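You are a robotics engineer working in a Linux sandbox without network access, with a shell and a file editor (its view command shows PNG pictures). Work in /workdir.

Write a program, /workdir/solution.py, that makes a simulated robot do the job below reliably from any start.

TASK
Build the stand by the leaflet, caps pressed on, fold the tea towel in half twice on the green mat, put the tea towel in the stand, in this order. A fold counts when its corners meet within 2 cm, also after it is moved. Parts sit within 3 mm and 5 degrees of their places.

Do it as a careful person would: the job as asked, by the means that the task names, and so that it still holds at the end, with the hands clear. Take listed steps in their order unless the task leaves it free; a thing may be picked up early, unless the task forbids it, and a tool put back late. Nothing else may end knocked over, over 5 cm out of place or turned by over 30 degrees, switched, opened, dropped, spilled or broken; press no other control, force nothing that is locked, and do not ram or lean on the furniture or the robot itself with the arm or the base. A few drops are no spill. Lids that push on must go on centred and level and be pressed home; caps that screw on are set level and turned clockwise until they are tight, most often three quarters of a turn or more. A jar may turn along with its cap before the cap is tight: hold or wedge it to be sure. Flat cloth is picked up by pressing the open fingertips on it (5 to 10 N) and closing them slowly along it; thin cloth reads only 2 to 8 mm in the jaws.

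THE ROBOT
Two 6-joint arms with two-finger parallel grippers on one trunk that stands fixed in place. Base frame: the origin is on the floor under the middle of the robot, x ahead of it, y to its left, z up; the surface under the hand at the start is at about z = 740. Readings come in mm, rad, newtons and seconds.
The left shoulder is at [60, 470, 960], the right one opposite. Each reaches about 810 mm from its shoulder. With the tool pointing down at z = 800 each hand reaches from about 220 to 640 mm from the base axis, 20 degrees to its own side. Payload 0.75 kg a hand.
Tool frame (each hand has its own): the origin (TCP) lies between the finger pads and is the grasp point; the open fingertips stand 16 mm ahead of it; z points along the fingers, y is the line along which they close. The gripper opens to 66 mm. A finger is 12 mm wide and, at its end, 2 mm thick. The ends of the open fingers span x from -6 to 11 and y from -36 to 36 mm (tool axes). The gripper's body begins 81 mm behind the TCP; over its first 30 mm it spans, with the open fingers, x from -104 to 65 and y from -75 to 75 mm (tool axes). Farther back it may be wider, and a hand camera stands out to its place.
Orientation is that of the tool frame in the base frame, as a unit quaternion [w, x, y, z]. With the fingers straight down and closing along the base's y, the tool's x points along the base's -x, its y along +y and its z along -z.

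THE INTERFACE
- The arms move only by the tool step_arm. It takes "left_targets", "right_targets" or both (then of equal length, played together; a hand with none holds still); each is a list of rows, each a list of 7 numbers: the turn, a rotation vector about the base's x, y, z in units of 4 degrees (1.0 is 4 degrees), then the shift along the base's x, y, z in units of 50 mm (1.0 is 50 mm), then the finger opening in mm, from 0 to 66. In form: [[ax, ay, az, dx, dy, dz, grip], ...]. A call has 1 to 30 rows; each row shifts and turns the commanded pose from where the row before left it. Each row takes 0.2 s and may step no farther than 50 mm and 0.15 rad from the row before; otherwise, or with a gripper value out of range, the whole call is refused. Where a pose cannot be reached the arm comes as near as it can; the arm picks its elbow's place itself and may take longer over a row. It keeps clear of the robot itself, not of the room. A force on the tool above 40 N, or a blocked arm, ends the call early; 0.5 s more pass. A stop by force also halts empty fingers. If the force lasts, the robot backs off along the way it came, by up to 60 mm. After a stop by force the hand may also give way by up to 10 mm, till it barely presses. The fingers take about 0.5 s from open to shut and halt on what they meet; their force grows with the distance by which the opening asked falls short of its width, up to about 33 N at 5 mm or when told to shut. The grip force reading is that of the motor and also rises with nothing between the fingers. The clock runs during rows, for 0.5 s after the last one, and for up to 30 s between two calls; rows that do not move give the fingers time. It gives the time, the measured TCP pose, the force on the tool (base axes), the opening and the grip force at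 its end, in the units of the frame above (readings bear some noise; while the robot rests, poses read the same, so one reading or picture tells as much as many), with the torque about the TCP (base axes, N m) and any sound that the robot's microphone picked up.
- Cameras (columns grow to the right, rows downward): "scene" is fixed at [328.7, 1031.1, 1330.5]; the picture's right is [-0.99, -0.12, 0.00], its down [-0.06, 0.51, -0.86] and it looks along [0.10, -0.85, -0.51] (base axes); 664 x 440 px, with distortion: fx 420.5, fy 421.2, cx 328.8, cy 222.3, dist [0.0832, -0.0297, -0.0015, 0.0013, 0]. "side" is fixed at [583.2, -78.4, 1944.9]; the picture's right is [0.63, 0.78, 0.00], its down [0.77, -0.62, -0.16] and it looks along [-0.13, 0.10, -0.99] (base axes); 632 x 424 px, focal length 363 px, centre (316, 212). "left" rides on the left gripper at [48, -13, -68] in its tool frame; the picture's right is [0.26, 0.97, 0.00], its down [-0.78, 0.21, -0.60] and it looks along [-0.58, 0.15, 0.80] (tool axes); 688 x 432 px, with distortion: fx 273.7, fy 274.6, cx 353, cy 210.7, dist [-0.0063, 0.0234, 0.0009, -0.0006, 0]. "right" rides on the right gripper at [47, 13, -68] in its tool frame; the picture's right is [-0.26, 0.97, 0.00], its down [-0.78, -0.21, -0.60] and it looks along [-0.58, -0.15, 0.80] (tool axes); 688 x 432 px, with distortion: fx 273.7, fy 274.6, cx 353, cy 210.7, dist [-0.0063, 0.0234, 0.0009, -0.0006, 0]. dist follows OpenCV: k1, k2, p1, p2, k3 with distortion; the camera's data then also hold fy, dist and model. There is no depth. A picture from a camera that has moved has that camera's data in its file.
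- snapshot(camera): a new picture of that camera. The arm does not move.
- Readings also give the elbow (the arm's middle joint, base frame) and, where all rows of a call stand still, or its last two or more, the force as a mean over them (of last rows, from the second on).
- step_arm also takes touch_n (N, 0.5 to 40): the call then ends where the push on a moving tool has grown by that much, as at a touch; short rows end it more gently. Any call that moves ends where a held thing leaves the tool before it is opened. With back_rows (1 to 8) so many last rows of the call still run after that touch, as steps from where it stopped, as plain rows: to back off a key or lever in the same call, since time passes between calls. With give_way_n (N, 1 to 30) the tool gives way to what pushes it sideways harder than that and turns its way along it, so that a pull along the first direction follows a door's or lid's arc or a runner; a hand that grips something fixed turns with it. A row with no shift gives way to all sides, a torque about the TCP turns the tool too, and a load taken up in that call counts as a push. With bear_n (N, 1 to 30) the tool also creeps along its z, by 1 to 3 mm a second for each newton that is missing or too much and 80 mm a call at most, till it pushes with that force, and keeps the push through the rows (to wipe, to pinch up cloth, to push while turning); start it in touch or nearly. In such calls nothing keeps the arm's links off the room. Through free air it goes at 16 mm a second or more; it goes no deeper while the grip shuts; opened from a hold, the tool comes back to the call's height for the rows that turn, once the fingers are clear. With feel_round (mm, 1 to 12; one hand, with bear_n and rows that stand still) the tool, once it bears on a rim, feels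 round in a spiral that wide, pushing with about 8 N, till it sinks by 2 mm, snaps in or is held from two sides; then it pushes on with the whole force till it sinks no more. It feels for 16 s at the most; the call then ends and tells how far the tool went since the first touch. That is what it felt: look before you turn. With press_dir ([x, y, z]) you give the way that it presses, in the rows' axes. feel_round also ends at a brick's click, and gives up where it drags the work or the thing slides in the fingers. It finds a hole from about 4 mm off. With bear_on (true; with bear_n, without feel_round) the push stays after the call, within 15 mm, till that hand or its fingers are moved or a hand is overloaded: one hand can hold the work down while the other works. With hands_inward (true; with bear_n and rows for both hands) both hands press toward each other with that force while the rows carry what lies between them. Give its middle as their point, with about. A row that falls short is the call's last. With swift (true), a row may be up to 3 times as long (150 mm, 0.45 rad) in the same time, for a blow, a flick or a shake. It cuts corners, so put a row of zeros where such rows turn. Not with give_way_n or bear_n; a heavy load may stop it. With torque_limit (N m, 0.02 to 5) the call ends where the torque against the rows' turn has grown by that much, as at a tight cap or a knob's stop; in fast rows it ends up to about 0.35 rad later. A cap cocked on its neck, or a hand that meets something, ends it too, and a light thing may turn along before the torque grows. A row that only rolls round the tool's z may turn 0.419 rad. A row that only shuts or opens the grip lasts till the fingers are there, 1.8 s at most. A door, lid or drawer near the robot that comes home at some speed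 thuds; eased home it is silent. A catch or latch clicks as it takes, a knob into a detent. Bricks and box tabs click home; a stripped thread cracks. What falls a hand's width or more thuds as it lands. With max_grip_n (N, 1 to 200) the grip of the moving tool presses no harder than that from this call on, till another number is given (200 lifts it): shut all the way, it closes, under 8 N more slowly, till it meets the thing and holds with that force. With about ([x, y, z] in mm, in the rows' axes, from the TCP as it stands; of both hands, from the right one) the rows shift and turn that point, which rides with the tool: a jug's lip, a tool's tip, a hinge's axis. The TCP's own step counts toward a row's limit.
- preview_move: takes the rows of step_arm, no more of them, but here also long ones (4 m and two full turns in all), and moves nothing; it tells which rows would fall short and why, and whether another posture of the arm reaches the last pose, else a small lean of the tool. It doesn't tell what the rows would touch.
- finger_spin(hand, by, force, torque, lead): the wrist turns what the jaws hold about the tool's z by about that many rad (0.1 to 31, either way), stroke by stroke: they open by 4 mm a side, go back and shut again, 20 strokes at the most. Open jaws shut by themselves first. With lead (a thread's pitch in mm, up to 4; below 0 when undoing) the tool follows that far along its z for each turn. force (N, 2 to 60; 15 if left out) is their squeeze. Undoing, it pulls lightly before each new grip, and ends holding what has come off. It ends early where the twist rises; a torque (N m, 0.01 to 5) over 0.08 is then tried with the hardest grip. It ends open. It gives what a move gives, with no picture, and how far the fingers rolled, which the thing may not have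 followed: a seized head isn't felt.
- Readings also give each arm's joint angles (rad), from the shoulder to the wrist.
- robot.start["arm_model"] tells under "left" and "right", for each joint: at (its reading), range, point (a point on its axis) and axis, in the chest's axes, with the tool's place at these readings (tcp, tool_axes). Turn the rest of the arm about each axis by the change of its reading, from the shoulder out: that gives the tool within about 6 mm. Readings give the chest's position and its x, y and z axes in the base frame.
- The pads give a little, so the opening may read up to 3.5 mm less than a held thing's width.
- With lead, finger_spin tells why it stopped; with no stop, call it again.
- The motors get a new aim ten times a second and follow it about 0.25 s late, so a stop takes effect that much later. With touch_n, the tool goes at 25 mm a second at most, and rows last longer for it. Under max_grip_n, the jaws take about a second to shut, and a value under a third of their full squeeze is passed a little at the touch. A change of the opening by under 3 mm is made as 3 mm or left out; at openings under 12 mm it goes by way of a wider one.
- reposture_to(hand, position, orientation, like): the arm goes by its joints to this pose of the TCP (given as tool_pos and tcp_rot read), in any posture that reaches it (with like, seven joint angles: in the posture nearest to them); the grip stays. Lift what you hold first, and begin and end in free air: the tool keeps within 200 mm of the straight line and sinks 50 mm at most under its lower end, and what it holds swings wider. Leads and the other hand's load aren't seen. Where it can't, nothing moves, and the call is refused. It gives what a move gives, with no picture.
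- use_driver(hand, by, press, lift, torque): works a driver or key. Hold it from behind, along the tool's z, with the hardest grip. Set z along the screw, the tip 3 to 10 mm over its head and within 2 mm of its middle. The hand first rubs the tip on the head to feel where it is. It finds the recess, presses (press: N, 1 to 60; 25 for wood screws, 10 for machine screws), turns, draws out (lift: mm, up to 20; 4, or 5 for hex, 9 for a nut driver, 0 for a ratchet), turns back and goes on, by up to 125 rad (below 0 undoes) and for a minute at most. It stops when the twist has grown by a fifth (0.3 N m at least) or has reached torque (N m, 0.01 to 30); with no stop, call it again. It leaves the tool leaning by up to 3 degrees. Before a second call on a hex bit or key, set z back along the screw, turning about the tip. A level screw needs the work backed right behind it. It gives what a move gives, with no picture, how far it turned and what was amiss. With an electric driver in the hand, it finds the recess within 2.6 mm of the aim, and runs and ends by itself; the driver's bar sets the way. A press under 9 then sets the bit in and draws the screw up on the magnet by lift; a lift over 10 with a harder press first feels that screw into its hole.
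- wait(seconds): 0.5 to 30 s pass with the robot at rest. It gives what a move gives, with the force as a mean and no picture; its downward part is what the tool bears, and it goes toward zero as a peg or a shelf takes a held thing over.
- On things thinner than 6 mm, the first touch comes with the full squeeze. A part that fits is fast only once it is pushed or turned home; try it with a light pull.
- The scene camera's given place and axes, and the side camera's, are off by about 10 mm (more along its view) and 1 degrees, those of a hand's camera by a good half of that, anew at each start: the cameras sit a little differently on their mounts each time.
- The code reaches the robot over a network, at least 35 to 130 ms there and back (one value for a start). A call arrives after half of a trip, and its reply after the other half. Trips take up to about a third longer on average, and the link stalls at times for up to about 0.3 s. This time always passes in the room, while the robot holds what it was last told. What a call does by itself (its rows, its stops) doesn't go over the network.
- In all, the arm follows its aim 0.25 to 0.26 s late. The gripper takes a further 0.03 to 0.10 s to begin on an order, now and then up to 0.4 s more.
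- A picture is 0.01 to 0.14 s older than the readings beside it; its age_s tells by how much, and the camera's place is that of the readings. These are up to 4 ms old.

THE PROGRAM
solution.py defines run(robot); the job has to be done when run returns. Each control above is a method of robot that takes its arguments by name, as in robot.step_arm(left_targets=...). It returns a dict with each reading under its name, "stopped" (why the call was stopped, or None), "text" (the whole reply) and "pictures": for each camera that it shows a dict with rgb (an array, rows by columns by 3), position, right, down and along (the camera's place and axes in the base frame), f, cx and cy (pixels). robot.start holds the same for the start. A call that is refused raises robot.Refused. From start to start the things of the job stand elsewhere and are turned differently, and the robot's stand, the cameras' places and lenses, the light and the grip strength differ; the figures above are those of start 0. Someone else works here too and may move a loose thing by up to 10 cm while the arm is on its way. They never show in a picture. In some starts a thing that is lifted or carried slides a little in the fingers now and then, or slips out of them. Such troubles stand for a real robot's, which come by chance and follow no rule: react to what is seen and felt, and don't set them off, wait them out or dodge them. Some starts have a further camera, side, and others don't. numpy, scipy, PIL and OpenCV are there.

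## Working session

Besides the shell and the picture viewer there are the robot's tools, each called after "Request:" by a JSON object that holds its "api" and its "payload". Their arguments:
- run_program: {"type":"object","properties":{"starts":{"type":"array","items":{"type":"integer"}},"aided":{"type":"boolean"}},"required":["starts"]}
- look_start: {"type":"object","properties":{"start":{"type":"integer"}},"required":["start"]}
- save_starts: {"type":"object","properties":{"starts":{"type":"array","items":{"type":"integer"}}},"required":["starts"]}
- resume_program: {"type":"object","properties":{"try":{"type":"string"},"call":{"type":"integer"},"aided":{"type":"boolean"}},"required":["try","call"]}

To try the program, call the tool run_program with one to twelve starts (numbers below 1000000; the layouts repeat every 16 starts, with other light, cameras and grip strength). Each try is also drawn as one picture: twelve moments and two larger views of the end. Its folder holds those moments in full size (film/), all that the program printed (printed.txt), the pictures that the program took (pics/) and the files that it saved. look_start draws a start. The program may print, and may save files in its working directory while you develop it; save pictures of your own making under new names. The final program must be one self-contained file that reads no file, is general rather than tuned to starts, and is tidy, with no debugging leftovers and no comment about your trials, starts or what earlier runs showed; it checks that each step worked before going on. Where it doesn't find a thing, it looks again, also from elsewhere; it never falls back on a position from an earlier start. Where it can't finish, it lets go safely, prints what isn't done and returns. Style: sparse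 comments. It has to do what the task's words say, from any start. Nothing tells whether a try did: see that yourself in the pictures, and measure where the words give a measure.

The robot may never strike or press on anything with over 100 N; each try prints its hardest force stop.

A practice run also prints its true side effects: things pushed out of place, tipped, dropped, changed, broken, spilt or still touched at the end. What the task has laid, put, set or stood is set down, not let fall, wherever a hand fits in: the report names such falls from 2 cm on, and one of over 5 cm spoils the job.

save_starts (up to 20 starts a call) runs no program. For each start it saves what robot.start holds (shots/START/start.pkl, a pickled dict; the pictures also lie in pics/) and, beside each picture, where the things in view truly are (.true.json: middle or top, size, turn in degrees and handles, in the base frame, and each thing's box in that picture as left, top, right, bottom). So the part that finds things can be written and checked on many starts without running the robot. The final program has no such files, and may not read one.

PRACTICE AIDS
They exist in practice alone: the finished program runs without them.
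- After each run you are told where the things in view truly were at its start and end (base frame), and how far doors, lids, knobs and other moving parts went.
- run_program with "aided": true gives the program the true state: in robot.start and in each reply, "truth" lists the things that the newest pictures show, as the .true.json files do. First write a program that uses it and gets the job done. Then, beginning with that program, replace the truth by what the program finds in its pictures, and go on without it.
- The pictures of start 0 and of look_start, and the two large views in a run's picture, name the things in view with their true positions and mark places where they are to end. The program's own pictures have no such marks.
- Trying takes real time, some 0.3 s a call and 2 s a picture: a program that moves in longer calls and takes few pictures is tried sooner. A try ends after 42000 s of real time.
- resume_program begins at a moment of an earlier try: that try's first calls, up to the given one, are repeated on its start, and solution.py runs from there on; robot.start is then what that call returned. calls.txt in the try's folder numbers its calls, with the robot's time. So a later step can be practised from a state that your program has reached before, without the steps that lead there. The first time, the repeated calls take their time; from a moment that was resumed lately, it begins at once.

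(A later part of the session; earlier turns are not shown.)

```bash
cd /workdir && cat src/f_hand.py; sed -n 1,260p src/g_build.py
```

```text
# ---------------------------------------------------------------- looking, taking and setting down

CAMERA_TURN = rad(14.5)
CLEAR = TABLE + 145


def leaned(arm, pose, pivot=None, margin=0.1):
    """The pose, leaned away from the shoulder about pivot just enough to be in reach."""
    pivot = pose[:3, 3] if pivot is None else pivot
    axis = toward(arm.natural_heading(pivot) - np.pi / 2)
    for angle in rad(np.arange(0, 60, 2.0)):
        option = frame(pivot, spin(axis * angle)) @ shifted(pose, -pivot)
        if arm.margin(option) > margin or arm.ik(option)[4] < JOINT_LOW[4] + margin:
            return option
    return pose


def view_pose(arm, target, heading, distance, slant=9.0, tilt=0.0):
    """The camera faces heading and sees target slant degrees below its picture's top, tilt degrees off the vertical."""
    pose = tool_pose(target, heading - arm.side * CAMERA_TURN)
    sight = rz(heading) @ ry(np.pi - rad(slant)) @ UP
    pose = shifted(pose, -distance * sight - pose[:3, :3] @ arm.mount[:3, 3])
    pose = frame(target, spin(toward(heading - np.pi / 2) * rad(tilt - slant))) @ shifted(pose, -target)
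    return leaned(arm, pose, target, 0.15)


def tip_pose(point, heading, pitch=0.0):
    """The tool with the lowest corner of its fingertips at point."""
    pose = tool_pose(point, heading, pitch)
    return shifted(pose, -pose[:3, :3] @ [8 * np.tanh(pitch * 8), 0, TIP])


def least_pitch(arm, point, heading, margin=0.12, most=40):
    for pitch in rad(np.arange(0, most + 1, 2.5)):
        if arm.margin(tip_pose(point, heading, pitch)) > margin:
            break
    return pitch


def handy(arm, point, heading):
    """heading or its opposite, whichever suits the wrist; it is biased toward the middle of the table."""
    best = arm.natural_heading(point) - 0.25 * arm.side
    return best + wrap(heading - best, np.pi)


class Hands(Rig):
    """Moves that serve every kind of part."""

    def travel(self, arm, *poses, height=CLEAR, opening=None):
        """Goes to the first pose over the given height, and on through the others."""
        start, end = arm.goal, poses[0]
        over = [leaned(arm, raised(pose, height - pose[2, 3]), margin=0.0) for pose in (start, end) if pose[2, 3] < height - 1]
        if opening is not None and start[2, 3] < height - 1:
            self.move(arm, over.pop(0))
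        arm.grip = arm.grip if opening is None else opening
        self.move(arm, *over, *poses)

    def rest(self, arm):
        self.travel(arm, tool_pose(arm.shoulder + [280, 0, 20], 0))

    def look(self, arm, target, heading, distance, slant=9.0, tilt=9.0, tag=''):
        self.travel(arm, view_pose(arm, target, heading, distance, slant, tilt), opening=OPEN if arm.grip else None)
        return self.shoot(arm, tag)

    def grasp(self, arm, pose, opening):
        """Comes down along the fingers and shuts them; returns the width held."""
        back = -pose[:3, 2]
        self.travel(arm, shifted(pose, 45 * back), shifted(pose, 22 * back), opening=opening)
        self.settle(arm, within=2.5, tries=2)
        self.lower(arm, pose)
        arm.taken = pose
        return self.jaws(arm, 0)

    def lower(self, arm, pose):
        """Comes down to pose, the last of the way by the readings."""
        self.move(arm, raised(pose, 5), speed=50)
        for _ in range(2):
            left = arm.pose[2, 3] - pose[2, 3]
            if left > 1.2:
                self.sink(arm, [raised(arm.goal, -min(left - 0.3, 7))], arm.aim - arm.reading_for(arm.goal), 4.0)

    def let_go(self, arm, by=14.0):
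        width = min(arm.opening + by, OPEN)
        if self.jaws(arm, width) < width - 4:
            self.jaws(arm, width, 3)
        arm.taken = None
        self.move(arm, leaned(arm, shifted(arm.goal, -30 * arm.goal[:3, 2]), margin=0.0), speed=100)

    def shove(self, arm, point, by):
        """Presses the open fingertips on a flat thing and slides it."""
        pose = leaned(arm, tip_pose(point, handy(arm, point, bearing(by))), point)
        self.travel(arm, raised(pose, 60), raised(pose, 20), opening=OPEN)
        self.move(arm, pose, speed=30)
        self.move_together({arm: [pose] * 3}, speed=0, push={arm: -6 * UP})
        self.move_together({arm: [shifted(pose, by)]}, speed=40, push={arm: -6 * UP})
        self.move(arm, raised(arm.pose, 60), speed=80)

    def free_hands(self):
        """Puts back what the hands hold and takes them out of the way."""
        for arm in sorted(self.arms, key=lambda arm: arm.taken is not None):
            if arm.taken is not None and self.jaws(arm, 0) > 4:
                self.travel(arm, raised(arm.taken, 20))
                self.lower(arm, arm.taken)
            elif arm.grip < 1 < arm.opening:
                self.lay_down(arm)
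            if arm.grip < 1:
                self.let_go(arm)
            self.rest(arm)

    def lay_down(self, arm):
        """Lowers held cloth until the fingertips are at the table or touch something, and opens wide."""
        with contextlib.suppress(Trouble):
            self.follow({arm: [leaned(arm, raised(arm.goal, TABLE + TIP + 10 - arm.goal[2, 3]))]}, 40, touch_n=12)
        self.let_go(arm, OPEN)

    def sink(self, arm, poses, bias, step):
        """Goes through poses in short rows, with the offset of the aim that home_in has found."""
        rows = []
        for a, b in zip([arm.goal] + poses, poses):
            count = int(norm((b - a)[:3, 3]) / step) + 1
            rows += [arm.reading_for(blend(a, b, (k + 1) / count)) + bias for k in range(count)]
        arm.goal = poses[-1]
        return self.send({arm: rows + rows[-1:]})

    def press(self, arm, forces, floor):
        """Pushes straight down with each force in turn, until the tool is down to floor or something snaps in."""
        bias, snaps = arm.aim - arm.reading_for(arm.goal), self.snaps
        for force in forces:
            arm.goal = frame(at_height(arm.goal[:3, 3], arm.pose[2, 3]), arm.goal[:3, :3])
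            if arm.goal[2, 3] < floor or self.snaps > snaps:
                break
            q = arm.reading_for(arm.goal)
            aim = q + bias + GIVE * arm.torques(q, -force * UP)
            stopped = self.send({arm: [(arm.aim + aim) / 2, aim, aim]})
            say('   press', force, (arm.pose - arm.goal)[:3, 3], deg(turn_of(arm.pose @ inverse(arm.goal))), arm.force)  #dev
            if stopped:
                break


# ---------------------------------------------------------------- building the stand

MIDDLE, ROOMY = np.array([[430.0, 0.0, CLOTH], [390.0, -30.0, CLOTH + 2]])
ACROSS = rz(np.pi / 2)
LEAFLET = [(LONG, frame([0, -DOWEL_Y, 0])), (LONG, frame([0, DOWEL_Y, 0])),
           (SHORT, frame([DOWEL_X, 0, 11], ACROSS)), (SHORT, frame([-DOWEL_X, 0, 11], ACROSS)),
           (LONG, frame([0, -DOWEL_Y, 22])), (LONG, frame([0, DOWEL_Y, 22])),
           (SHORT, frame([DOWEL_X, 0, 33], ACROSS)), (SHORT, frame([-DOWEL_X, 0, 33], ACROSS)),
           (BOARD, frame([DOWEL_X, 0, 44], ACROSS))]
CAP_SEATS = np.array([[-DOWEL_X, y, SLATS_TOP + CAP_HEIGHT / 2] for y in (-DOWEL_Y, DOWEL_Y)])
CARRY = {'left': TABLE + 50, 'right': BASE + WOOD_TOP + 22}
LEFT_VIEWS = ((300, 420, 5), (410, 330, 5), (520, 430, 5), (640, 350, 12), (750, 400, 25))
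RIGHT_VIEWS = ((330, -430, 5), (500, -380, 5))
LEFT_SIDE, RIGHT_SIDE, BOTH_SIDES = ((200, 60), (900, 780)), ((180, -780), (820, -100)), ((180, -780), (900, 780))
FLAT_VIEWS, FALLEN_VIEWS = ((190, 9, 9), (250, 9, 20), (330, 22, 15)), ((260, 24, 5), (330, 24, 15))
TIPPED_VIEWS = (230, 9, 35), (260, 9, 28), (200, 9, 8), (230, 9, -20)
PECKS = np.array([[0, 0, 0], [0, 0, 0], [0, 2, 0], [0, -2, 0], [-2, 0, 0], [2, 0, 0]])


def spine(bar, pose):
    return apply(pose, np.linspace(*bar.holes, 40)[2:-2])


def side_lean(arm, pose):
    """How far the hand has to lean across a slat at pose to reach it."""
    grip = leaned(arm, tool_pose(pose[:3, 3] + TIP * UP, bearing(pose[:, 0])), pose[:3, 3], margin=0.03)
    return np.arcsin(abs(grip[2, 1]))


def rake_pose(arm, point, heading):
    return tip_pose(point + 3 * UP, heading, least_pitch(arm, point + 3 * UP, heading, 0.08, 45))


def holds_on_edge(arm):
    return arm.opening < (SLAT_HEIGHT + SLAT_WIDTH) / 2 - 1


class Builder(Hands):
    """Puts the stand together. The left hand passes the parts to the right one by laying them on the mat."""

    def __init__(self, robot):
        super().__init__(robot)
        self.mat = self.swap = self.stand = self.board = None
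        self.slats, self.caps, self.refuted, self.built, self.capped = [], [], [], [], []
        self.troubled, self.misses = False, 0

    def prepare(self):
        shots = []
        for arm in self.arms:
            self.resync(arm, tool_pose(arm.shoulder + [260, 0, 40], 0))
        for arm in self.arms:
            for pose in calibration_poses(arm, MIDDLE):
                self.move(arm, pose)
                shots.append(self.shoot(arm, 'cal'))
            self.rest(arm)
        if calibrate(self.arms, shots, MIDDLE) > 1:
            raise Trouble('the hand cameras could not be calibrated')
        self.mat = find_mat(shots)
        self.swap = np.array([self.mat[0, 3] - 154, 0.3 * self.mat[1, 3], TABLE])

    def survey(self, arm, views):
        return [self.look(arm, np.array([x, y, TRAY]), 0, 370, 10, tilt, 'survey') for x, y, tilt in views]

    def survey_parts(self):
        """Finds the loose slats and caps; after a trouble they may lie anywhere."""
        shots, region = self.survey(self.left, LEFT_VIEWS), BOTH_SIDES if self.troubled else LEFT_SIDE
        for arm, views in zip(self.arms, ((), RIGHT_VIEWS)) if self.troubled else ():
            shots += self.survey(arm, [(x, arm.side * 130, 8) for x in (570, 400, 230)] + list(views))
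            self.rest(arm)
        fitted = [apply(spot, points) for bar, spot in self.built for points in bar.shape.corners]
        shots = [shot.without(fitted + [seat + points for seat in CAP_SEATS for points in CAP], self.stand) for shot in shots]
        self.slats, self.caps = find_slats(shots, *region), find_caps(shots, *region)
        say('SLATS', *['%s(%d,%d,%d)%.2f' % (bar.name[0], *pose[:3, 3], merit) for bar, pose, merit in self.slats], np.array(self.caps).ravel())  #dev
        return shots

    def tipped_slat(self, bar, shots):
        """A slat of that kind that lies on its edge, as (arm, bar, pose), if too few lie flat and there is one."""
        flat = [slat for slat in self.slats if slat[2] > max(0.7, 0.8 * self.slats[0][2])]
        if sum(part[0] is bar for part in flat + self.built) < 4:
            guesses = distinct(flat + [guess for shot in shots for guess in tipped_guesses(shot, TIPPED[bar])])
            guesses = [pose for kind, pose, _ in guesses if kind.tipped]
            for guess in sorted(guesses, key=lambda pose: sum(lies_along(bar, pose, other, 14) for other in self.refuted))[:5]:
                arm = self.nearer_arm(guess[:3, 3])
                try:
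                    return arm, TIPPED[bar], self.measure(arm, TIPPED[bar], guess)
                except Trouble:
                    self.refuted.append(guess)
                    self.rest(arm)
        return None

    def nearer_arm(self, spot):
        return self.left if spot[1] > -20 else self.right

    def survey_stand(self):
        shots = self.survey(self.right, RIGHT_VIEWS)
        pose, reds = find_stand(shots, self.mat, self.blocks(), *RIGHT_SIDE)
        if reds < 0.3:
            raise Trouble('the base of the stand was not found')
        self.stand = pose
        return shots

    def blocks(self):
        return [np.sort(apply(spot, block), axis=0) for bar, spot in self.built for block in bar.shape.blocks]

    def stand_shape(self):
        """Only the base and its dowels tell the exact pose; the parts on it have play."""
        return stand_shape(screens=self.blocks() + [(seat - 11, seat + 11) for seat in self.capped])

    def measure_stand(self, bar=None, held=None):
        """Brings the stand's pose up to date from two close views."""
        for surveyed in (False, True):
            ahead = bearing(self.stand[:, 0])
            shots = [self.look(self.right, apply(self.stand, spot), ahead + turn, 270, 12, tilt, 'stand')
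                     for spot, turn, tilt in (([-100, 60, 0], -0.2, 16), ([100, -60, 0], 1.5, 18))]
            if bar:
                shots = [shot.without(bar.shape.corners, shot.tool @ held) for shot in shots]
            shape = self.stand_shape()
            guesses = [search(form, self.stand, shots, np.array([6, 6, 0, 0, 0, 2])) for form in (shape, stand_shape(self.blocks()))]
            fits = [fit(shape, guess, shots, np.array([3, 3, 1, 0.1, 0.1, 1])) for guess in [self.stand] + guesses]
            pose, support = max(fits, key=lambda option: option[1])
            say('STAND', pose[:3, 3], float(deg(bearing(pose[:, 0]))), support, 'moved', (inverse(self.stand) @ pose)[:3, 3], deg(turn_of(inverse(self.stand) @ pose)))  #dev
            keep('stand', self.calls, pose, len(self.built))  #dev
            if support > (0.45 if surveyed or norm((pose - self.stand)[:2, 3]) < 3 else 0.6):
                self.stand = pose
                return shots
            self.survey_stand()
        raise Trouble('the stand was not found')

    def check_stand(self, bar, held):
        """One more look at the stand, with the hand turned as it is for a long slat."""
        shot = self.look(self.right, apply(self.stand, [-100, 60, 0]), bearing(self.stand[:, 0]) - 0.2, 230, 12, 16, 'check')
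        shot = shot.without(bar.shape.corners, shot.tool @ held)
        pose, support = fit(self.stand_shape(), self.stand, [shot], np.array([1, 1, 0.1, 0.05, 0.05, 0.3]))
        say('   check', support, (inverse(self.stand) @ pose)[:3, 3])  #dev
        if support < 0.5 or norm((pose - self.stand)[:2, 3]) > 2:
            self.measure_stand(bar, held)
        elif bar is LONG:
            self.stand = pose

    def measure(self, arm, bar, guess):
        """The pose of the bar that lies nearest to guess."""
        for _ in range(3):
            centre, shots, pose, merit = apply(guess, [0, 0, SLAT_HEIGHT]), [], guess, 0
            for view in FALLEN_VIEWS if bar is FALLEN else TIPPED_VIEWS if bar.tipped else FLAT_VIEWS:
                shots.append(self.look(arm, centre, handy(arm, centre, bearing(guess[:, 1])), *view, tag='bar'))
                if bar in (BOARD, FALLEN):
                    found = [find_board(shots[-1], bar, guess)]
                elif bar.tipped:
                    found = [find_tipped(shots[-1], bar, guess)]
                else:
                    found = [slat[1:] for slat in find_slats(shots, centre[:2] - 220, centre[:2] + 220) if slat[0] is bar]
                found = [option for option in found if norm(option[0][:2, 3] - centre[:2]) < 130]
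                nearest = min(found or [(guess, 0)], key=lambda option: norm(option[0][:2, 3] - centre[:2]))
                pose, merit = nearest if nearest[1] > merit else (pose, merit)
                say('BAR', bar.name, pose[:3, 3], float(deg(bearing(pose[:, 0]))), float(merit), len(found))  #dev
                if merit > (0.55 if bar is BOARD else 0.7):
                    break
            if merit < 0.45:
                break
            if norm(pose[:2, 3] - centre[:2]) < 20:
                return pose
            guess = pose
        raise Trouble(f'a {bar.name} is not where it was')

    def take(self, arm, bar, pose):
        """Grips a bar in its middle; returns its pose in the hand."""
        tips = apply(pose, [0, 0, SIGN_GRIP if bar is BOARD else 3.5])
        grip = tool_pose(tips + TIP * UP, handy(arm, tips, bearing(pose[:, 0])))
        grip = leaned(arm, grip, tips, margin=0.03)
        grip = raised(grip, 6 * np.abs(grip[2, :2]).sum())
        width = self.grasp(arm, grip, 22 if bar is BOARD else 38 if bar.tipped else 32)
        say('TAKE', arm.name, bar.name, width, (inverse(arm.pose) @ pose)[:3, 3], deg(np.arcsin(grip[2, :2])))  #dev
        if not (4.5 < width < 9.5 if bar is BOARD else 7.5 < width < 19.5):
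            self.let_go(arm)
            raise Trouble(f'the {arm.name} hand missed a {bar.name}')
        return squared(inverse(arm.pose) @ pose)

    def put(self, arm, held, pose, height, *by_way_of, wider=14.0):
        """Sets the held thing down at pose, carrying it at the given height."""
        tool = pose @ inverse(held)
        self.travel(arm, *by_way_of, raised(tool, height - pose[2, 3]), raised(tool, 20), height=height + (tool - pose)[2, 3])
        self.lower(arm, tool)
        self.let_go(arm, wider)

    def lay_on_swap(self, arm, held):
        """A tipped slat is set down where the hand has room to lean, so far that it settles on its face."""
        pose = frame(ROOMY if holds_on_edge(arm) else self.swap, rz(np.sign(held[0, 0]) * arm.side * np.pi / 2))
        place = frame(ROOMY + [12, 0, 7], ry(-rad(46)) @ pose[:3, :3]) if holds_on_edge(arm) else pose
        clear_of_leaflet = shifted(arm.goal, [min(self.mat[0, 3] + 20 - arm.goal[0, 3], 0), 0, CARRY[arm.name] + held[2, 3] - arm.goal[2, 3]])
        self.put(arm, held, place, CARRY[arm.name], *[clear_of_leaflet] * (arm is self.left))
        return pose

    def park_board(self, lift):
        """Eases the price board up by lift and takes it out between the dowels to a bare spot of the table."""
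        if self.board is not None:
            self.stand_board_up()
        arm, shots = self.right, self.survey_stand()
        pose = self.measure(arm, BOARD, self.stand @ frame(axes=ACROSS) if self.board is None else self.board)
        footprint = [[x, y, 0] for x in range(-120, 121, 10) for y in (-20, 0, 20)]
        spots = [raised(self.stand @ frame([x, y, 0]), TABLE - BASE) for x, y in ((0, -190), (40, -190), (80, -190), (0, -170))]
        spot = max(spots, key=lambda spot: min(share_of(WOOD, apply(spot, footprint), shots), 0.95))
        held = self.take(arm, BOARD, pose)
        spot = spot if held[0, 0] < 0 else spot @ HALF_TURN
        between = np.abs(apply(inverse(self.stand) @ pose, BOARD.holes)[:, 0]).max() < 70
        height = BASE + 12 if between else CARRY[arm.name]
        gate = at_height(spots[0][:3, 3], height + held[2, 3])
        try:
            self.move(arm, raised(arm.goal, lift), speed=8)
            self.put(arm, held, spot, height, *(frame(gate, tool[:3, :3]) for tool in (arm.goal, spot @ inverse(held))))
        finally:
            level = BASE if apply(inverse(self.stand), arm.goal[:3, 3])[1] > -113 else TABLE
            self.board = frame(at_height(arm.goal[:3, 3], level), rz(bearing((arm.goal @ held)[:, 0])))
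        self.measure_stand()

    def stand_board_up(self):
        """If the price board has fallen, the right hand holds it up by its edges for the left one to take by its faces."""
        left, right = self.arms
        try:
            pose = self.measure(right, FALLEN, self.board)
        except Trouble:
            return
        gap = -113 - apply(inverse(self.stand) @ pose, [45, 21, 0])[1] - SIGN_TOP / 2
        if -20 < gap < 25:
            self.shove(right, at_height(apply(pose, [0, 15, 0]), TABLE + 9), (gap - 45) * self.stand[:3, 1])
            pose = self.measure(right, FALLEN, shifted(pose, (gap - 40) * self.stand[:3, 1]))
        tips = at_height(apply(pose, [45, 21, 0]), self.board[2, 3] + 1.5)
        if not 47 < self.grasp(right, leaned(right, tip_pose(tips, handy(right, tips, bearing(pose[:, 0]))), tips), OPEN) < 56:
            self.let_go(right)
            raise Trouble('the right hand missed the fallen price board')
        aloft, grip = frame(ROOMY + 160 * UP, rz(-0.4) @ rx(np.pi / 4)), tip_pose(SIGN_GRIP * UP, np.pi)
        tool = aloft @ frame([0, -SLAT_HEIGHT / 2, SLAT_WIDTH / 2], rz(np.pi) @ rx(np.pi / 2)) @ grip
        self.travel(right, aloft @ inverse(pose) @ right.pose)
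        self.travel(left, shifted(tool, -90 * tool[:3, 2]), opening=40)
        self.move(left, tool, speed=50)
        self.settle(left, right, within=1.5)
        self.shoot(left, 'handover'); peek(self, 'handover')  #dev
        if not 4.5 < self.jaws(left, 0) < 11:
            self.let_go(left, OPEN)
            raise Trouble('the left hand missed the price board')
        say('HANDOVER', left.opening, right.opening, left.force, right.force)  #dev
        self.let_go(right)
        self.rest(right)
        self.board = frame(self.swap, ACROSS)
        self.put(left, inverse(grip), self.board, CARRY['left'])
        self.rest(left)
        self.board = self.measure(right, BOARD, self.board)

    def bring_near(self, arm, bar, pose):
        """Rakes a slat toward the robot with the shut fingers until it can be gripped, as far as the table is bare."""
        centre, heading = pose[:3, 3], arm.natural_heading(pose[:3, 3])
        ahead = toward(heading + wrap(bearing(pose[:, 1]) - heading, np.pi))
        shot, by = self.look(arm, centre - 125 * ahead, heading, 260, 4, 4, 'lane'), -20 * ahead
        while norm(by) < 120 and side_lean(arm, shifted(pose, by)) > rad(11):
            lane = apply(shifted(pose, by - 24 * ahead - SLAT_HEIGHT * UP), np.linspace(*bar.holes * [1.1, 1, 1], 40))
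            if share_of(WOOD, lane, [shot]) < 0.93:
                break
            by -= 5 * ahead
        behind = next((gap for gap in range(29, 16, -1) if arm.margin(rake_pose(arm, centre + gap * ahead, heading)) > -0.035), 16)
```

```bash
cd /workdir && sed -n 261,600p src/g_build.py
```

```text
        hook = [rake_pose(arm, point, heading) for point in np.linspace(centre + behind * ahead, centre + 18 * ahead + by, 4)]
        self.travel(arm, raised(hook[0], 45), raised(hook[0], 18), opening=0)
        self.settle(arm, within=2)
        self.move_together({arm: hook[:1]}, speed=30, push={arm: -2 * UP})
        say('DRAG', centre, by, apply(arm.pose, TIP * UP) - apply(arm.goal, TIP * UP), arm.force); self.shoot(arm, 'rake')  #dev
        self.move_together({arm: hook[1:]}, speed=40, push={arm: -2 * UP})
        self.move(arm, raised(shifted(hook[-1], 6 * ahead), 50), speed=100)
        self.jaws(arm, OPEN)
        return shifted(pose, by)

    def pass_slat(self, bar):
        """Lays a slat of that kind where the right hand takes it: a tipped or stray one first, else the nearest."""
        if not any(slat[0] is bar for slat in self.slats):
            shots = self.survey_parts()
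            tipped = self.troubled and self.tipped_slat(bar, shots)
            if tipped:
                return self.hand_over(*tipped)
        ranks = {k: (merit < 0.75, pose[1, 3] > 130, norm(pose[:2, 3] - self.left.shoulder[:2]))
                 for k, (kind, pose, merit) in enumerate(self.slats) if kind is bar}
        if not ranks:
            raise Trouble(f'no {bar.name} was found')
        pose = self.slats.pop(min(ranks, key=ranks.get))[1]
        if norm(pose[:2, 3] - self.swap[:2]) < 30:
            return pose
        arm = self.nearer_arm(pose[:3, 3])
        pose = self.measure(arm, bar, pose)
        for _ in range(3):
            if side_lean(arm, pose) < rad(17):
                break
            pose = self.measure(arm, bar, self.bring_near(arm, bar, pose))
        return self.hand_over(arm, bar, pose)

    def hand_over(self, arm, bar, pose):
        pose = self.lay_on_swap(arm, self.take(arm, bar, pose))
        self.rest(arm)
        return pose

    def take_to_mount(self, bar, guess):
        """The right hand takes a bar; returns its exact pose in the hand and a picture of it there."""
        arm = self.right
        pose = self.measure(arm, bar, guess)
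        if pose[:3, 0] @ guess[:3, 0] < 0:
            pose = pose @ HALF_TURN
        held = self.take(arm, bar, pose)
        if bar is not BOARD and holds_on_edge(arm):
            return self.take_to_mount(bar, self.lay_on_swap(arm, held))
        shot = self.shoot(arm, 'ref')
        pose, support = fit(bar.shape, shot.tool @ held, [shot], np.array([0.01, 1, 0.1, 0.1, 0.1, 0.5]))
        held = inverse(shot.tool) @ pose
        say('HELD', held[:3, 3], float(deg(wrap(bearing(held[:, 0]), np.pi))), deg(held[2, :2]), support)  #dev
        if support < 0.3 and bar is not BOARD:
            raise Trouble(f'a {bar.name} does not lie in the hand as it should')
        return held, shot

    def lift_inward(self, arm):
        """Lifts a part away from the table's edge, so that it stays on the table if it falls."""
        self.move(arm, raised(arm.goal, 15), leaned(arm, shifted(arm.goal, [75, -50, 125]), margin=0.0))

    def wiggle(self, arm, held, depth, bias):
        """Sinks by depth while the ends of the held bar wander, so that each hole passes over its dowel."""
        start, rows = arm.goal, []
        for k in range(1, 41):
            wrist = frame(-HAND * UP, spin(held[:3, 1] * rad(0.65) * np.sin(np.pi * k / 10))) @ frame(HAND * UP)
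            swing = held @ frame(axes=rz(rad(1.3) * np.sin(np.pi * k / 4))) @ inverse(held)
            rows.append(arm.reading_for(raised(start, -depth * k / 40) @ wrist @ swing) + bias)
        arm.goal = raised(start, -depth)
        return self.send({arm: rows})

    def mount(self, bar, spot, held, before):
        """Threads the held bar on its dowels, the taller one first, and lowers it; False if it is still in the hand."""
        arm, ends = self.right, bar.holes * [1, 1, 0]
        tool = self.stand @ spot @ inverse(held)
        if bar is not BOARD and tool[:3, 0] @ toward(handy(arm, tool[:3, 3], heading_of(tool))) > 0:
            spot = spot @ HALF_TURN
        tops = np.where(apply(spot, ends)[:, 0] > 0, WOOD_TOP, RED_TOP)

        def pivot(tag):
            rough, fine = pivot_in_hand(before, self.shoot(arm, tag), bar, held)
            return rough - error if np.isnan(fine) else fine

        def heights(angle):
            return apply(inverse(self.stand) @ arm.pose @ pivoted(held, angle), ends)[:, 2]

        if bar is not BOARD:
            self.lift_inward(arm)
        self.check_stand(bar, held)
        place = self.stand @ shifted(spot, PECKS[self.misses % len(PECKS)])
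        aim = raised(place, tops.max() - spot[2, 3]) @ inverse(held)
        self.travel(arm, raised(aim, 20), height=aim[2, 3] + 20)
        bias = self.home_in(arm, raised(aim, 6), within=0.55)
        rough, fine = pivot_in_hand(before, self.shoot(arm, 'hover'), bar, held)
        seat = raised(arm.goal, (place @ inverse(held) - arm.goal)[2, 3])
        at = (apply(inverse(self.stand) @ arm.pose @ held, ends) - apply(spot, ends))[:, :2].ravel()  #dev
        if abs(rough) > rad(1.8) if np.isnan(fine) else not -1.1 < deg(fine) < 0.6:
            say('SLID')  #dev
            self.move(arm, raised(aim, 30))
            return False
        error = np.nan_to_num(rough - fine)
        angle = rough - error
        for top in np.unique(tops)[::-1]:
            stopped = self.wiggle(arm, held, heights(angle)[tops == top].max() - top + 6, bias)
            if not stopped and heights(angle).min() > top - 4.5 and bar is not LONG:
                self.press(arm, [6, 10], aim[2, 3] - 4)
            angle = pivot('engaged')
            say('PECK', bar.name, self.misses, heights(angle) - tops, float(deg(angle)), at, (apply(inverse(self.stand) @ arm.pose @ held, ends) - apply(spot, ends))[:, :2].ravel(), arm.force)  #dev
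            if stopped or arm.force[2] > 12 or (heights(angle) - tops)[tops >= top].max() > -2:
                break
        else:
            self.sink(arm, [raised(seat, -2)], bias, 3.0)
            if heights(angle).mean() > spot[2, 3] + 2:
                self.press(arm, [6, 10], seat[2, 3] + 1)
            say('SEAT', heights(0) - spot[2, 3], arm.force, (inverse(self.stand @ spot) @ arm.pose @ held)[:3, 3])  #dev
            if heights(0).mean() < spot[2, 3] + 5.5:
                self.let_go(arm)
                return True
            angle = pivot('stuck')
        self.misses += 1
        level = raised(place, min(heights(angle).max(), tops.max()) - spot[2, 3]) @ inverse(pivoted(held, angle))
        level = level if abs(angle) > rad(4) else arm.goal
        self.move(arm, level, raised(level, aim[2, 3] + 35 - level[2, 3]), speed=60)
        if arm.force[2] > -5.5 or abs(pivot('lifted') - angle) < rad(6):
            return False
        self.move(arm, level, speed=60)
        self.let_go(arm)
        raise Trouble(f'a {bar.name} sticks on its dowels')

    def fetch_and_mount(self, bar, spot):
        self.misses = 0
        if bar is BOARD and self.troubled:
            self.stand_board_up()
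        guess = self.board if bar is BOARD else self.pass_slat(bar)
        for _ in range(10):
            held, before = self.take_to_mount(bar, guess)
            if self.mount(bar, spot, held, before):
                return
            if bar is BOARD:
                self.put(self.right, held, self.right.taken @ held, CARRY['right'])
            else:
                guess = self.lay_on_swap(self.right, held)
            self.measure_stand()
        raise Trouble(f'a {bar.name} does not go on its dowels')

    def sits(self, bar, spot, felt):
        """Whether the pictures show the bar at its spot; they have to show it more clearly if it was not felt to seat."""
        shots = self.measure_stand()
        share = share_of(bar.colour, spine(bar, self.stand @ spot), shots)
        _, support = fit(bar.shape, self.stand @ spot, shots, np.array([1, 1, 1, 0.1, 0.1, 0.3]))
        say('BUILT', len(self.built), float(share), float(support), 'call', self.calls, felt)  #dev
        return support + 0.3 * share > (0.5 if bar is BOARD else 0.58 if felt else 0.89) and (felt or share > 0.5)

    def add(self, count):
        """Puts on the part that the leaflet has after so many others."""
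        bar, spot = LEAFLET[count]
        if len(self.built) == count:
            if not (self.troubled and self.sits(bar, spot, felt=False)):
                self.fetch_and_mount(bar, spot)
            self.built.append((bar, spot))
        if not self.sits(bar, spot, felt=True):
            self.built.pop()
            raise Trouble(f'a {bar.name} is not in its place')

    def measure_cap(self, arm, spot, least=0.8):
        """The pose of the cap near spot, and how well it fits."""
        for _ in range(3):
            heading = arm.natural_heading(spot)
            shots = [self.look(arm, spot, heading, 160, 14, 12, 'cap')]
            found = find_caps(shots, spot[:2] - 130, spot[:2] + 130, spot[2])
            if not found:
                break
            aimed, spot = spot, min(found, key=lambda cap: norm(cap - spot))
            if norm(aimed - spot) < 25:
                shots.append(self.look(arm, spot, heading - arm.side * 0.5, 190, 14, 38, 'cap'))
                pose, overlap = cap_pose(shots, spot)
                say('CAP', pose[:3, 3], pose[:3, 2], overlap)  #dev
                if overlap > least:
                    return pose, overlap
        raise Trouble('a cap is not where it was')

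    def take_cap(self, arm, pose, grip):
        width = self.grasp(arm, grip, 38)
        say('TAKE cap', width, (inverse(arm.pose) @ pose)[:3, 3], deg(np.arcsin(grip[2, :2])))  #dev
        if not 19 < width < 25:
            self.let_go(arm)
            raise Trouble(f'the {arm.name} hand missed a cap')
        held = inverse(arm.pose) @ pose
        held[1, 3] = 0
        return held

    def take_upright_cap(self, arm, pose):
        tips = pose[:3, 3] - 2 * UP
        grip = leaned(arm, tool_pose(tips + TIP * UP, arm.natural_heading(tips)), pose[:3, 3] + 3 * UP, margin=0.01)
        return self.take_cap(arm, frame(pose[:3, 3], rz(heading_of(grip))), grip)

    def put_cap(self, arm, held, tool):
        """Sets the held cap down at the place of tool, with the hand turned that way; it rights itself from a small tilt."""
        axes, heading = (tool @ held)[:3, :3], arm.natural_heading(arm.goal[:3, 3])
        place = frame(tool[:3, 3] - (np.concatenate(CAP) @ axes[2]).min() * UP, axes)
        nearer = arm.shoulder + min(norm((arm.goal[:3, 3] - arm.shoulder)[:2]), 500) * toward(heading)
        self.put(arm, held, place, CARRY[arm.name] + 5, tool_pose(at_height(nearer, CARRY[arm.name] + 20), heading), wider=24)
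        return place[:3, 3]

    def turn_cap(self, arm, pose):
        """Takes a cap that is not upright with the hand leaning one way and sets it down leaning the other."""
        centre, head = pose[:3, 3], pose[:3, 2]
        heading = bearing(head) if head[2] > -0.9 else arm.natural_heading(centre)
        way = np.sign(toward(heading) @ toward(handy(arm, centre, heading)))
        roomy = centre[0] + 140 * np.cos(heading) > 240
        grip = tool_pose(centre, handy(arm, centre, heading), -way * rad(33) * roomy)
        held = self.take_cap(arm, pose, leaned(arm, shifted(grip, -9 * grip[:3, 2]), centre, margin=0.03))
        return self.put_cap(arm, held, tool_pose(self.swap + [0, arm.side * 100 * (way < 0), 0], -arm.side * np.pi / 2, way * rad(35)))

    def upright_cap(self, arm, spot):
        for _ in range(7):
            pose, _ = self.measure_cap(arm, spot)
            if pose[2, 2] > 0.9:
                return pose
            spot = self.turn_cap(arm, pose)
        raise Trouble('a cap does not stand upright')

    def pass_cap(self):
        """Stands a cap where the right hand takes it."""
        if not self.caps:
            self.survey_parts()
        if not self.caps:
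            raise Trouble('no cap was found')
        self.caps.sort(key=lambda spot: norm(spot - self.swap))
        spot = self.caps.pop(0)
        arm = self.nearer_arm(spot)
        pose = self.upright_cap(arm, spot)
        spot = pose[:3, 3]
        if norm((spot - self.swap)[:2]) > 35:
            held = self.take_upright_cap(arm, pose)
            spot = self.put_cap(arm, held, tool_pose(self.swap, arm.natural_heading(self.swap), min(np.arccos(-held[2, 2]), rad(22))))
        self.rest(arm)
        return spot

    def over_dowel(self, seat, held):
        """The tool's pose in which the held cap stands on top of that seat's dowel."""
        arm = self.right
        for again in (False, True):
            if again:
                self.measure_stand()
            top = apply(self.stand, at_height(seat, RED_TOP))
            heading = arm.natural_heading(top)
            shot = self.look(arm, top, heading, 125, 14, 10, 'stub')
            stub, overlap = match(STUB, frame(top), [shot], [red_near(shot, top - 5 * UP, 12)], [2, 2, 0, 0])
            if overlap > 0.7:
                break
        cap = shot.tool @ held
        seen, covers = match(CAP, cap, [shot], [red_near(shot, cap[:3, 3], 15)], [1, 1, 0, 0])
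        say('STUB', stub[:3, 3] - top, overlap, 'in hand', (inverse(cap) @ seen)[:3, 3], covers)  #dev
        if overlap < 0.7 or covers < 0.75 or norm((seen - cap)[:3, 3]) > 4:
            raise Trouble('a cap or its dowel is not where it was')
        return frame(stub[:3, 3] + CAP_HEIGHT / 2 * UP, rz(heading - arm.side * CAMERA_TURN)) @ inverse(seen) @ shot.tool

    def set_cap(self, seat):
        """Fetches a cap and feels it onto its dowel. It is only let go once it has sunk."""
        arm = self.right
        held = self.take_upright_cap(arm, self.upright_cap(arm, self.pass_cap()))
        self.lift_inward(arm)
        for _ in range(3):
            aim = self.over_dowel(seat, held)
            self.move(arm, raised(aim, 22))
            bias = self.home_in(arm, raised(aim, 5), within=0.5)
            self.sink(arm, [raised(arm.goal, -4)], bias, 1.0)
            say('   touch', (arm.pose - aim)[:3, 3], arm.force); t = self.clock  #dev
            felt = self.send({arm: [arm.aim] * 3}, bear_n=8, feel_round=4, press_dir=[0, 0, -1])
            say('CAPSUNK', self.clock - t, (arm.pose - aim)[:3, 3], arm.opening, felt)  #dev
            went = (arm.pose - aim)[:3, 3]
            if went[2] < -5 and norm(went[:2]) < 7 or self.snaps > len(self.capped):
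                self.let_go(arm, 24)
                self.measure_stand()
                return
            self.move(arm, raised(arm.goal, 40), speed=60)
            self.resync(arm, arm.goal)
        raise Trouble('a cap does not go on its dowel')

    def cap_sits(self, seat):
        """Whether there is a cap on that seat's dowel. A cocked one is squeezed upright, across the way that it was held."""
        arm, place = self.right, apply(self.stand, seat)
        try:
            pose, overlap = self.measure_cap(arm, place, 0.6)
        except Trouble:
            return False
        say('CAPPED', pose[:3, 3] - place, overlap)  #dev
        if norm(pose[:3, 3] - place) > 18:
            return False
        if overlap < 0.86 and self.snaps == len(self.capped):
            self.grasp(arm, tool_pose(place + TIP * UP, arm.natural_heading(place) + np.pi / 2), 50)
            self.let_go(arm)
        return True

    def press_cap(self, seat):
        arm, head = self.right, apply(self.stand, seat + CAP_HEIGHT / 2 * UP)
        above = tool_pose(head + (TIP + 3) * UP, arm.natural_heading(head))
        self.travel(arm, raised(above, 40), raised(above, 14), opening=0)
        self.settle(arm, within=1.5, tries=3)
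        self.follow({arm: [above]}, speed=30)
        self.press(arm, [5, 8, 12, 16, 20, 25, 30] if self.snaps == len(self.capped) else [], 0)
        say('PROUD', apply(inverse(self.stand) @ arm.pose, TIP * UP)[2] - SLATS_TOP - CAP_HEIGHT)  #dev
        self.move(arm, raised(arm.pose, 40), speed=60)
        self.jaws(arm, OPEN)

    def add_cap(self, count):
        """Puts on the cap that comes after so many others. Each snaps once as it goes home."""
        seat = CAP_SEATS[count]
        if len(self.capped) == count:
            if not (self.troubled and self.cap_sits(seat)):
                self.set_cap(seat)
                if not self.cap_sits(seat):
                    raise Trouble('a cap did not stay on its dowel')
            if self.snaps == count:
                self.press_cap(seat)
            if self.snaps == count:
                raise Trouble('a cap is not home')
            self.capped.append(seat)
        self.measure_stand()
```

```bash
cd /workdir && cp -r src dev/src_before_cleanup && python3 - <<'E'
import re,glob
for f in sorted(glob.glob('src/*.py')):
    out=[]
    for l in open(f).read().split('\n'):
        if not l.rstrip().endswith('#dev'):
            m=l
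            if 'self.look(' in l or 'self.shoot(' in l:
                l=re.sub(r", (tag=)?'[a-z]+'\)",")",l); l=l.replace(', tag)',')')
            l=re.sub(r"pivot\('[a-z]+'\)","pivot()",l).replace('def pivot(tag)','def pivot()').replace(", tag=''","")
            if m!=l: print(f[4:5],l.strip()[:150])
        else:
            l=re.sub(r"(self\.shoot\(\w+), '[a-z]+'\)",r"\1)",l)
        out.append(l)
    open(f,'w').write('\n'.join(out))
exec(open('dev/ed.py').read())
sub('src/b_arm.py',("""        reply = self.robot.snapshot(camera=arm.name)
        picture = reply['pictures'][arm.name]
        self.truth = reply.get('truth')  #dev
        shot = Shot(picture, arm)
""","""        reply = self.robot.snapshot(camera=arm.name); picture = reply['pictures'][arm.name]; self.truth = reply.get('truth')  #dev
        tag = [f.name for f in traceback.extract_stack() if f.name not in ('shoot', 'look', '<listcomp>')][-1]  #dev
        tag = {'measure_layers': 'open', 'find_stowed': 'stowed', 'prepare': 'cal', 'measure': 'bar', 'take_closed_corner': 'closed'}.get(tag, tag)  #dev
"""),("""arm.opening, self.truth)  #dev
        return shot""","""arm.opening, self.truth)  #dev
        return Shot(picture, arm)  #dev
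        return Shot(self.robot.snapshot(camera=arm.name)['pictures'][arm.name], arm)"""))
E
cat > dev/unused.py <<'E'
import ast,collections,re
src=open('/workdir/solution.py').read(); tree=ast.parse(src)
words=collections.Counter(re.findall(r'[A-Za-z_]\w*',src))
for n in ast.walk(tree):
    if isinstance(n,(ast.FunctionDef,ast.ClassDef)) and words[n.name]<2: print('unused def',n.name)
    if isinstance(n,ast.FunctionDef):
        st=[x for x in ast.walk(n) if isinstance(x,ast.Name) and isinstance(x.ctx,ast.Store)]
        ld={x.id for x in ast.walk(n) if isinstance(x,ast.Name) and isinstance(x.ctx,ast.Load)}
        for v in {x.id for x in st}|{a.arg for a in n.args.args}:
            if v not in ld and v not in('_','self'): print('unused local',n.name,v)
for n in tree.body:
    if isinstance(n,ast.Assign):
        for x in ast.walk(n.targets[0]):
            if isinstance(x,ast.Name) and words[x.id]<2: print('unused const',x.id)
st={x.attr for x in ast.walk(tree) if isinstance(x,ast.Attribute) and isinstance(x.ctx,ast.Store)}
ld={x.attr for x in ast.walk(tree) if isinstance(x,ast.Attribute) and isinstance(x.ctx,ast.Load)}
print('attrs never read',st-ld)
defs={n.name for n in ast.walk(tree) if isinstance(n,ast.FunctionDef)}
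print('self attrs never set',{x.attr for x in ast.walk(tree) if isinstance(x,ast.Attribute) and isinstance(x.value,ast.Name) and x.value.id in('self','arm','shot')}-st-defs)
import builtins
known=set(dir(builtins))|defs|{n.name for n in ast.walk(tree) if isinstance(n,(ast.ClassDef,ast.ExceptHandler))}|{x.id for x in ast.walk(tree) if isinstance(x,ast.Name) and isinstance(x.ctx,ast.Store)}|{a.arg for a in ast.walk(tree) if isinstance(a,ast.arg)}|{(a.asname or a.name) for a in ast.walk(tree) if isinstance(a,ast.alias)}
print('unknown',{x.id for x in ast.walk(tree) if isinstance(x,ast.Name)}-known)
import symtable
def walk(t):
    for s in t.get_symbols():
        if s.is_global() and s.is_referenced() and s.get_name() not in top and not hasattr(builtins,s.get_name()): print('undefined global',t.get_name(),s.get_name())
    for c in t.get_children(): walk(c)
T=symtable.symtable(src,'s','exec'); top={s.get_name() for s in T.get_symbols() if s.is_assigned() or s.is_imported() or s.is_namespace()}; walk(T)
# defaults that no call overrides
calls=collections.defaultdict(list)
for x in ast.walk(tree):
    if isinstance(x,ast.Call): calls[getattr(x.func,'attr',getattr(x.func,'id',None))].append(x)
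for n in ast.walk(tree):
    if isinstance(n,ast.FunctionDef) and n.args.defaults:
        a=[x.arg for x in n.args.args if x.arg!='self']
        for i in range(len(a)-len(n.args.defaults),len(a)):
            used=[len(c.args)>i or any(isinstance(s,ast.Starred) for s in c.args) or any(k.arg in(a[i],None) for k in c.keywords) for c in calls[n.name]]
            if n.name!='__init__' and not any(used): print('default never overridden',n.name,a[i])
L=src.split('\n'); print(len(L),'lines; >130:',sum(len(l)>130 for l in L),'>140:',sum(len(l)>140 for l in L))
E
python3 dev/build.py final && python3 dev/unused.py
```

```text
b def shoot(self, arm):
f def look(self, arm, target, heading, distance, slant=9.0, tilt=9.0):
f return self.shoot(arm)
g shots.append(self.shoot(arm))
g return [self.look(arm, np.array([x, y, TRAY]), 0, 370, 10, tilt) for x, y, tilt in views]
g shots = [self.look(self.right, apply(self.stand, spot), ahead + turn, 270, 12, tilt)
g shot = self.look(self.right, apply(self.stand, [-100, 60, 0]), bearing(self.stand[:, 0]) - 0.2, 230, 12, 16)
g shots.append(self.look(arm, centre, handy(arm, centre, bearing(guess[:, 1])), *view))
g shot, by = self.look(arm, centre - 125 * ahead, heading, 260, 4, 4), -20 * ahead
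g shot = self.shoot(arm)
g def pivot():
g rough, fine = pivot_in_hand(before, self.shoot(arm), bar, held)
g rough, fine = pivot_in_hand(before, self.shoot(arm), bar, held)
g angle = pivot()
g angle = pivot()
g if arm.force[2] > -5.5 or abs(pivot() - angle) < rad(6):
g shots = [self.look(arm, spot, heading, 160, 14, 12)]
g shots.append(self.look(arm, spot, heading - arm.side * 0.5, 190, 14, 38))
g shot = self.look(arm, top, heading, 125, 14, 10)
h shots += [self.look(arm, spot, 0, 340, 12, 8) for spot in spots]
h shot = self.look(arm, apply(guess, [-25, -arm.side * 25, 0]), 0, distance, 13, 12)
h corner, share = self.cloth([self.shoot(arm)]).corner(frame(corners[k], edge[:3, :3]), arm.side, (16, 30), 14 if seen[k] else 45, 6)
h view = self.cloth([self.look(arm, spot, arm.natural_heading(spot), 280, 14, 12)])
h shots = [self.look(arm, apply(corner, [-15, -10, 0]), bearing(corner[:, 0]), 190, 16, 4)]
h shots = [self.look(self.right, self.folded[:3, 3] + [x, 0, 0], 0.3, 340, 12, 8) for x in (-70, 70)]
h shot = self.look(arm, apply(corner, [-25, -25, 0]), bearing(corner[:, 0]) + 0.8, 230, 13, 12)
h shots = [self.look(self.right, self.stand[:3, 3], ahead + turn, 330, 16, 8) for turn in (1.3, -0.2)]
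unused local set_cap felt
unused const STRIP
attrs never read set()
self attrs never set {'level'}
unknown set()
default never overridden hidden margin
default never overridden home_in tries
default never overridden measure_end half
2376 lines; >130: 14 >140: 3
```

```bash
cd /workdir && grep -n "tag" src/*.py | grep -v '#dev' | head; python3 - <<'E'
exec(open('dev/ed.py').read())
sub('src/g_build.py',("felt = self.send({arm: [arm.aim] * 3}, bear_n=8","self.send({arm: [arm.aim] * 3}, bear_n=8"),("arm.opening, felt)  #dev","arm.opening)  #dev"))
sub('src/e_find.py',("MAT, TOWEL, STRIP, FOLDED = np.array([[170.0, 240.0], [140.0, 200.0], [70.0, 200.0], [70.0, 100.0]])","# Half lengths and half widths.\nMAT, TOWEL, FOLDED = np.array([[170.0, 240.0], [140.0, 200.0], [70.0, 100.0]])"))
sub('src/b_arm.py',("def home_in(self, arm, pose, within=0.35, tries=14):","def home_in(self, arm, pose, within):"),("for attempt in range(tries):\n            rows = [want","for attempt in range(14):\n            rows = [want"))
sub('src/h_towel.py',("def measure_end(self, arm, guess, half=HALF_WIDTH):","def measure_end(self, arm, guess):"),("frame([0, side * half, 0]), side, (45, 45)","frame([0, side * HALF_WIDTH, 0]), side, (45, 45)"),("norm(first - second) / 2 - half) < 12","norm(first - second) / 2 - HALF_WIDTH) < 12"))
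sub('src/i_run.py',("except (Trouble, self.robot.Refused) as trouble:","except (Trouble, self.robot.Refused, ValueError, cv2.error) as trouble:"),
 ('"""Runs a step; returns what went wrong, if anything did."""','"""Runs a step; returns what went wrong, if anything did. A picture with nothing to fit gives a numerical error."""'))
E
python3 dev/build.py final && python3 dev/unused.py; awk 'length>130 {print FILENAME": "FNR": "$0}' src/*.py | grep -v '#dev' | cut -c1-200
```

```text
attrs never read set()
self attrs never set {'level'}
unknown set()
default never overridden hidden margin
2377 lines; >130: 14 >140: 3
src/b_arm.py: 207:                 torque = arm.torques(q, np.resize(push[arm], (count - 1, 3))[min(int(np.ceil(place)), count - 1) - 1]) if push else np.zeros(6)
src/c_shot.py: 67:              (red < 0.72 * green) & (green > 30), (warm > 0.24) & (red > green) & (red > 60), bright & (red > 0.92 * green) | glare],
src/e_find.py: 129:     """Where a tipped slat might be, going by straight lines with a strip of its colour and size beside them: (bar, pose, merit)."""
src/e_find.py: 405:         edges = (crosswise > 0.035 + 0.7 * cv2.dilate(lengthwise, np.ones((3, 1)))) & (cv2.erode(colours, np.ones((7, 7))) != UNSEEN)
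src/g_build.py: 120:             guesses = [search(form, self.stand, shots, np.array([6, 6, 0, 0, 0, 2])) for form in (shape, stand_shape(self.blocks()))]
src/g_build.py: 191:         clear_of_leaflet = shifted(arm.goal, [min(self.mat[0, 3] + 20 - arm.goal[0, 3], 0), 0, CARRY[arm.name] + held[2, 3] - arm.goal[2, 3]])
src/g_build.py: 260:         behind = next((gap for gap in range(29, 16, -1) if arm.margin(rake_pose(arm, centre + gap * ahead, heading)) > -0.035), 16)
src/g_build.py: 470:         return self.put_cap(arm, held, tool_pose(self.swap + [0, arm.side * 100 * (way < 0), 0], -arm.side * np.pi / 2, way * rad(35)))
src/g_build.py: 493:             spot = self.put_cap(arm, held, tool_pose(self.swap, arm.natural_heading(self.swap), min(np.arccos(-held[2, 2]), rad(22))))
src/h_towel.py: 184:                 corner, share = self.cloth([self.shoot(arm)]).corner(frame(corners[k], edge[:3, :3]), arm.side, (16, 30), 14 if seen[k] else 45, 6)
src/h_towel.py: 245:         poses = [frame(pin, spin(np.cross(inward, UP) * rad(3.2 - 2.4 * width / SCOOP))) @ tip_pose(-width / 2 * inward, heading, pitch)
src/h_towel.py: 256:             self.move_together({arm: [shifted(arm.goal, step * inward) for step in np.linspace(1.5, 9, 6)]}, speed=0, grips={arm: 0})
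src/h_towel.py: 464:         self.steer(arm, [-20, -35, 4], frame(at_height(apply(self.stand, [3, DOWEL_Y, 0]) + 190 * toward(way), CLOTH), rz(way - rad(55))))
src/h_towel.py: 481:         corners = apply(inverse(self.stand) @ self.folded, [[*FOLDED * signs, 0] for signs in itertools.product((1, -1), repeat=2)])
```

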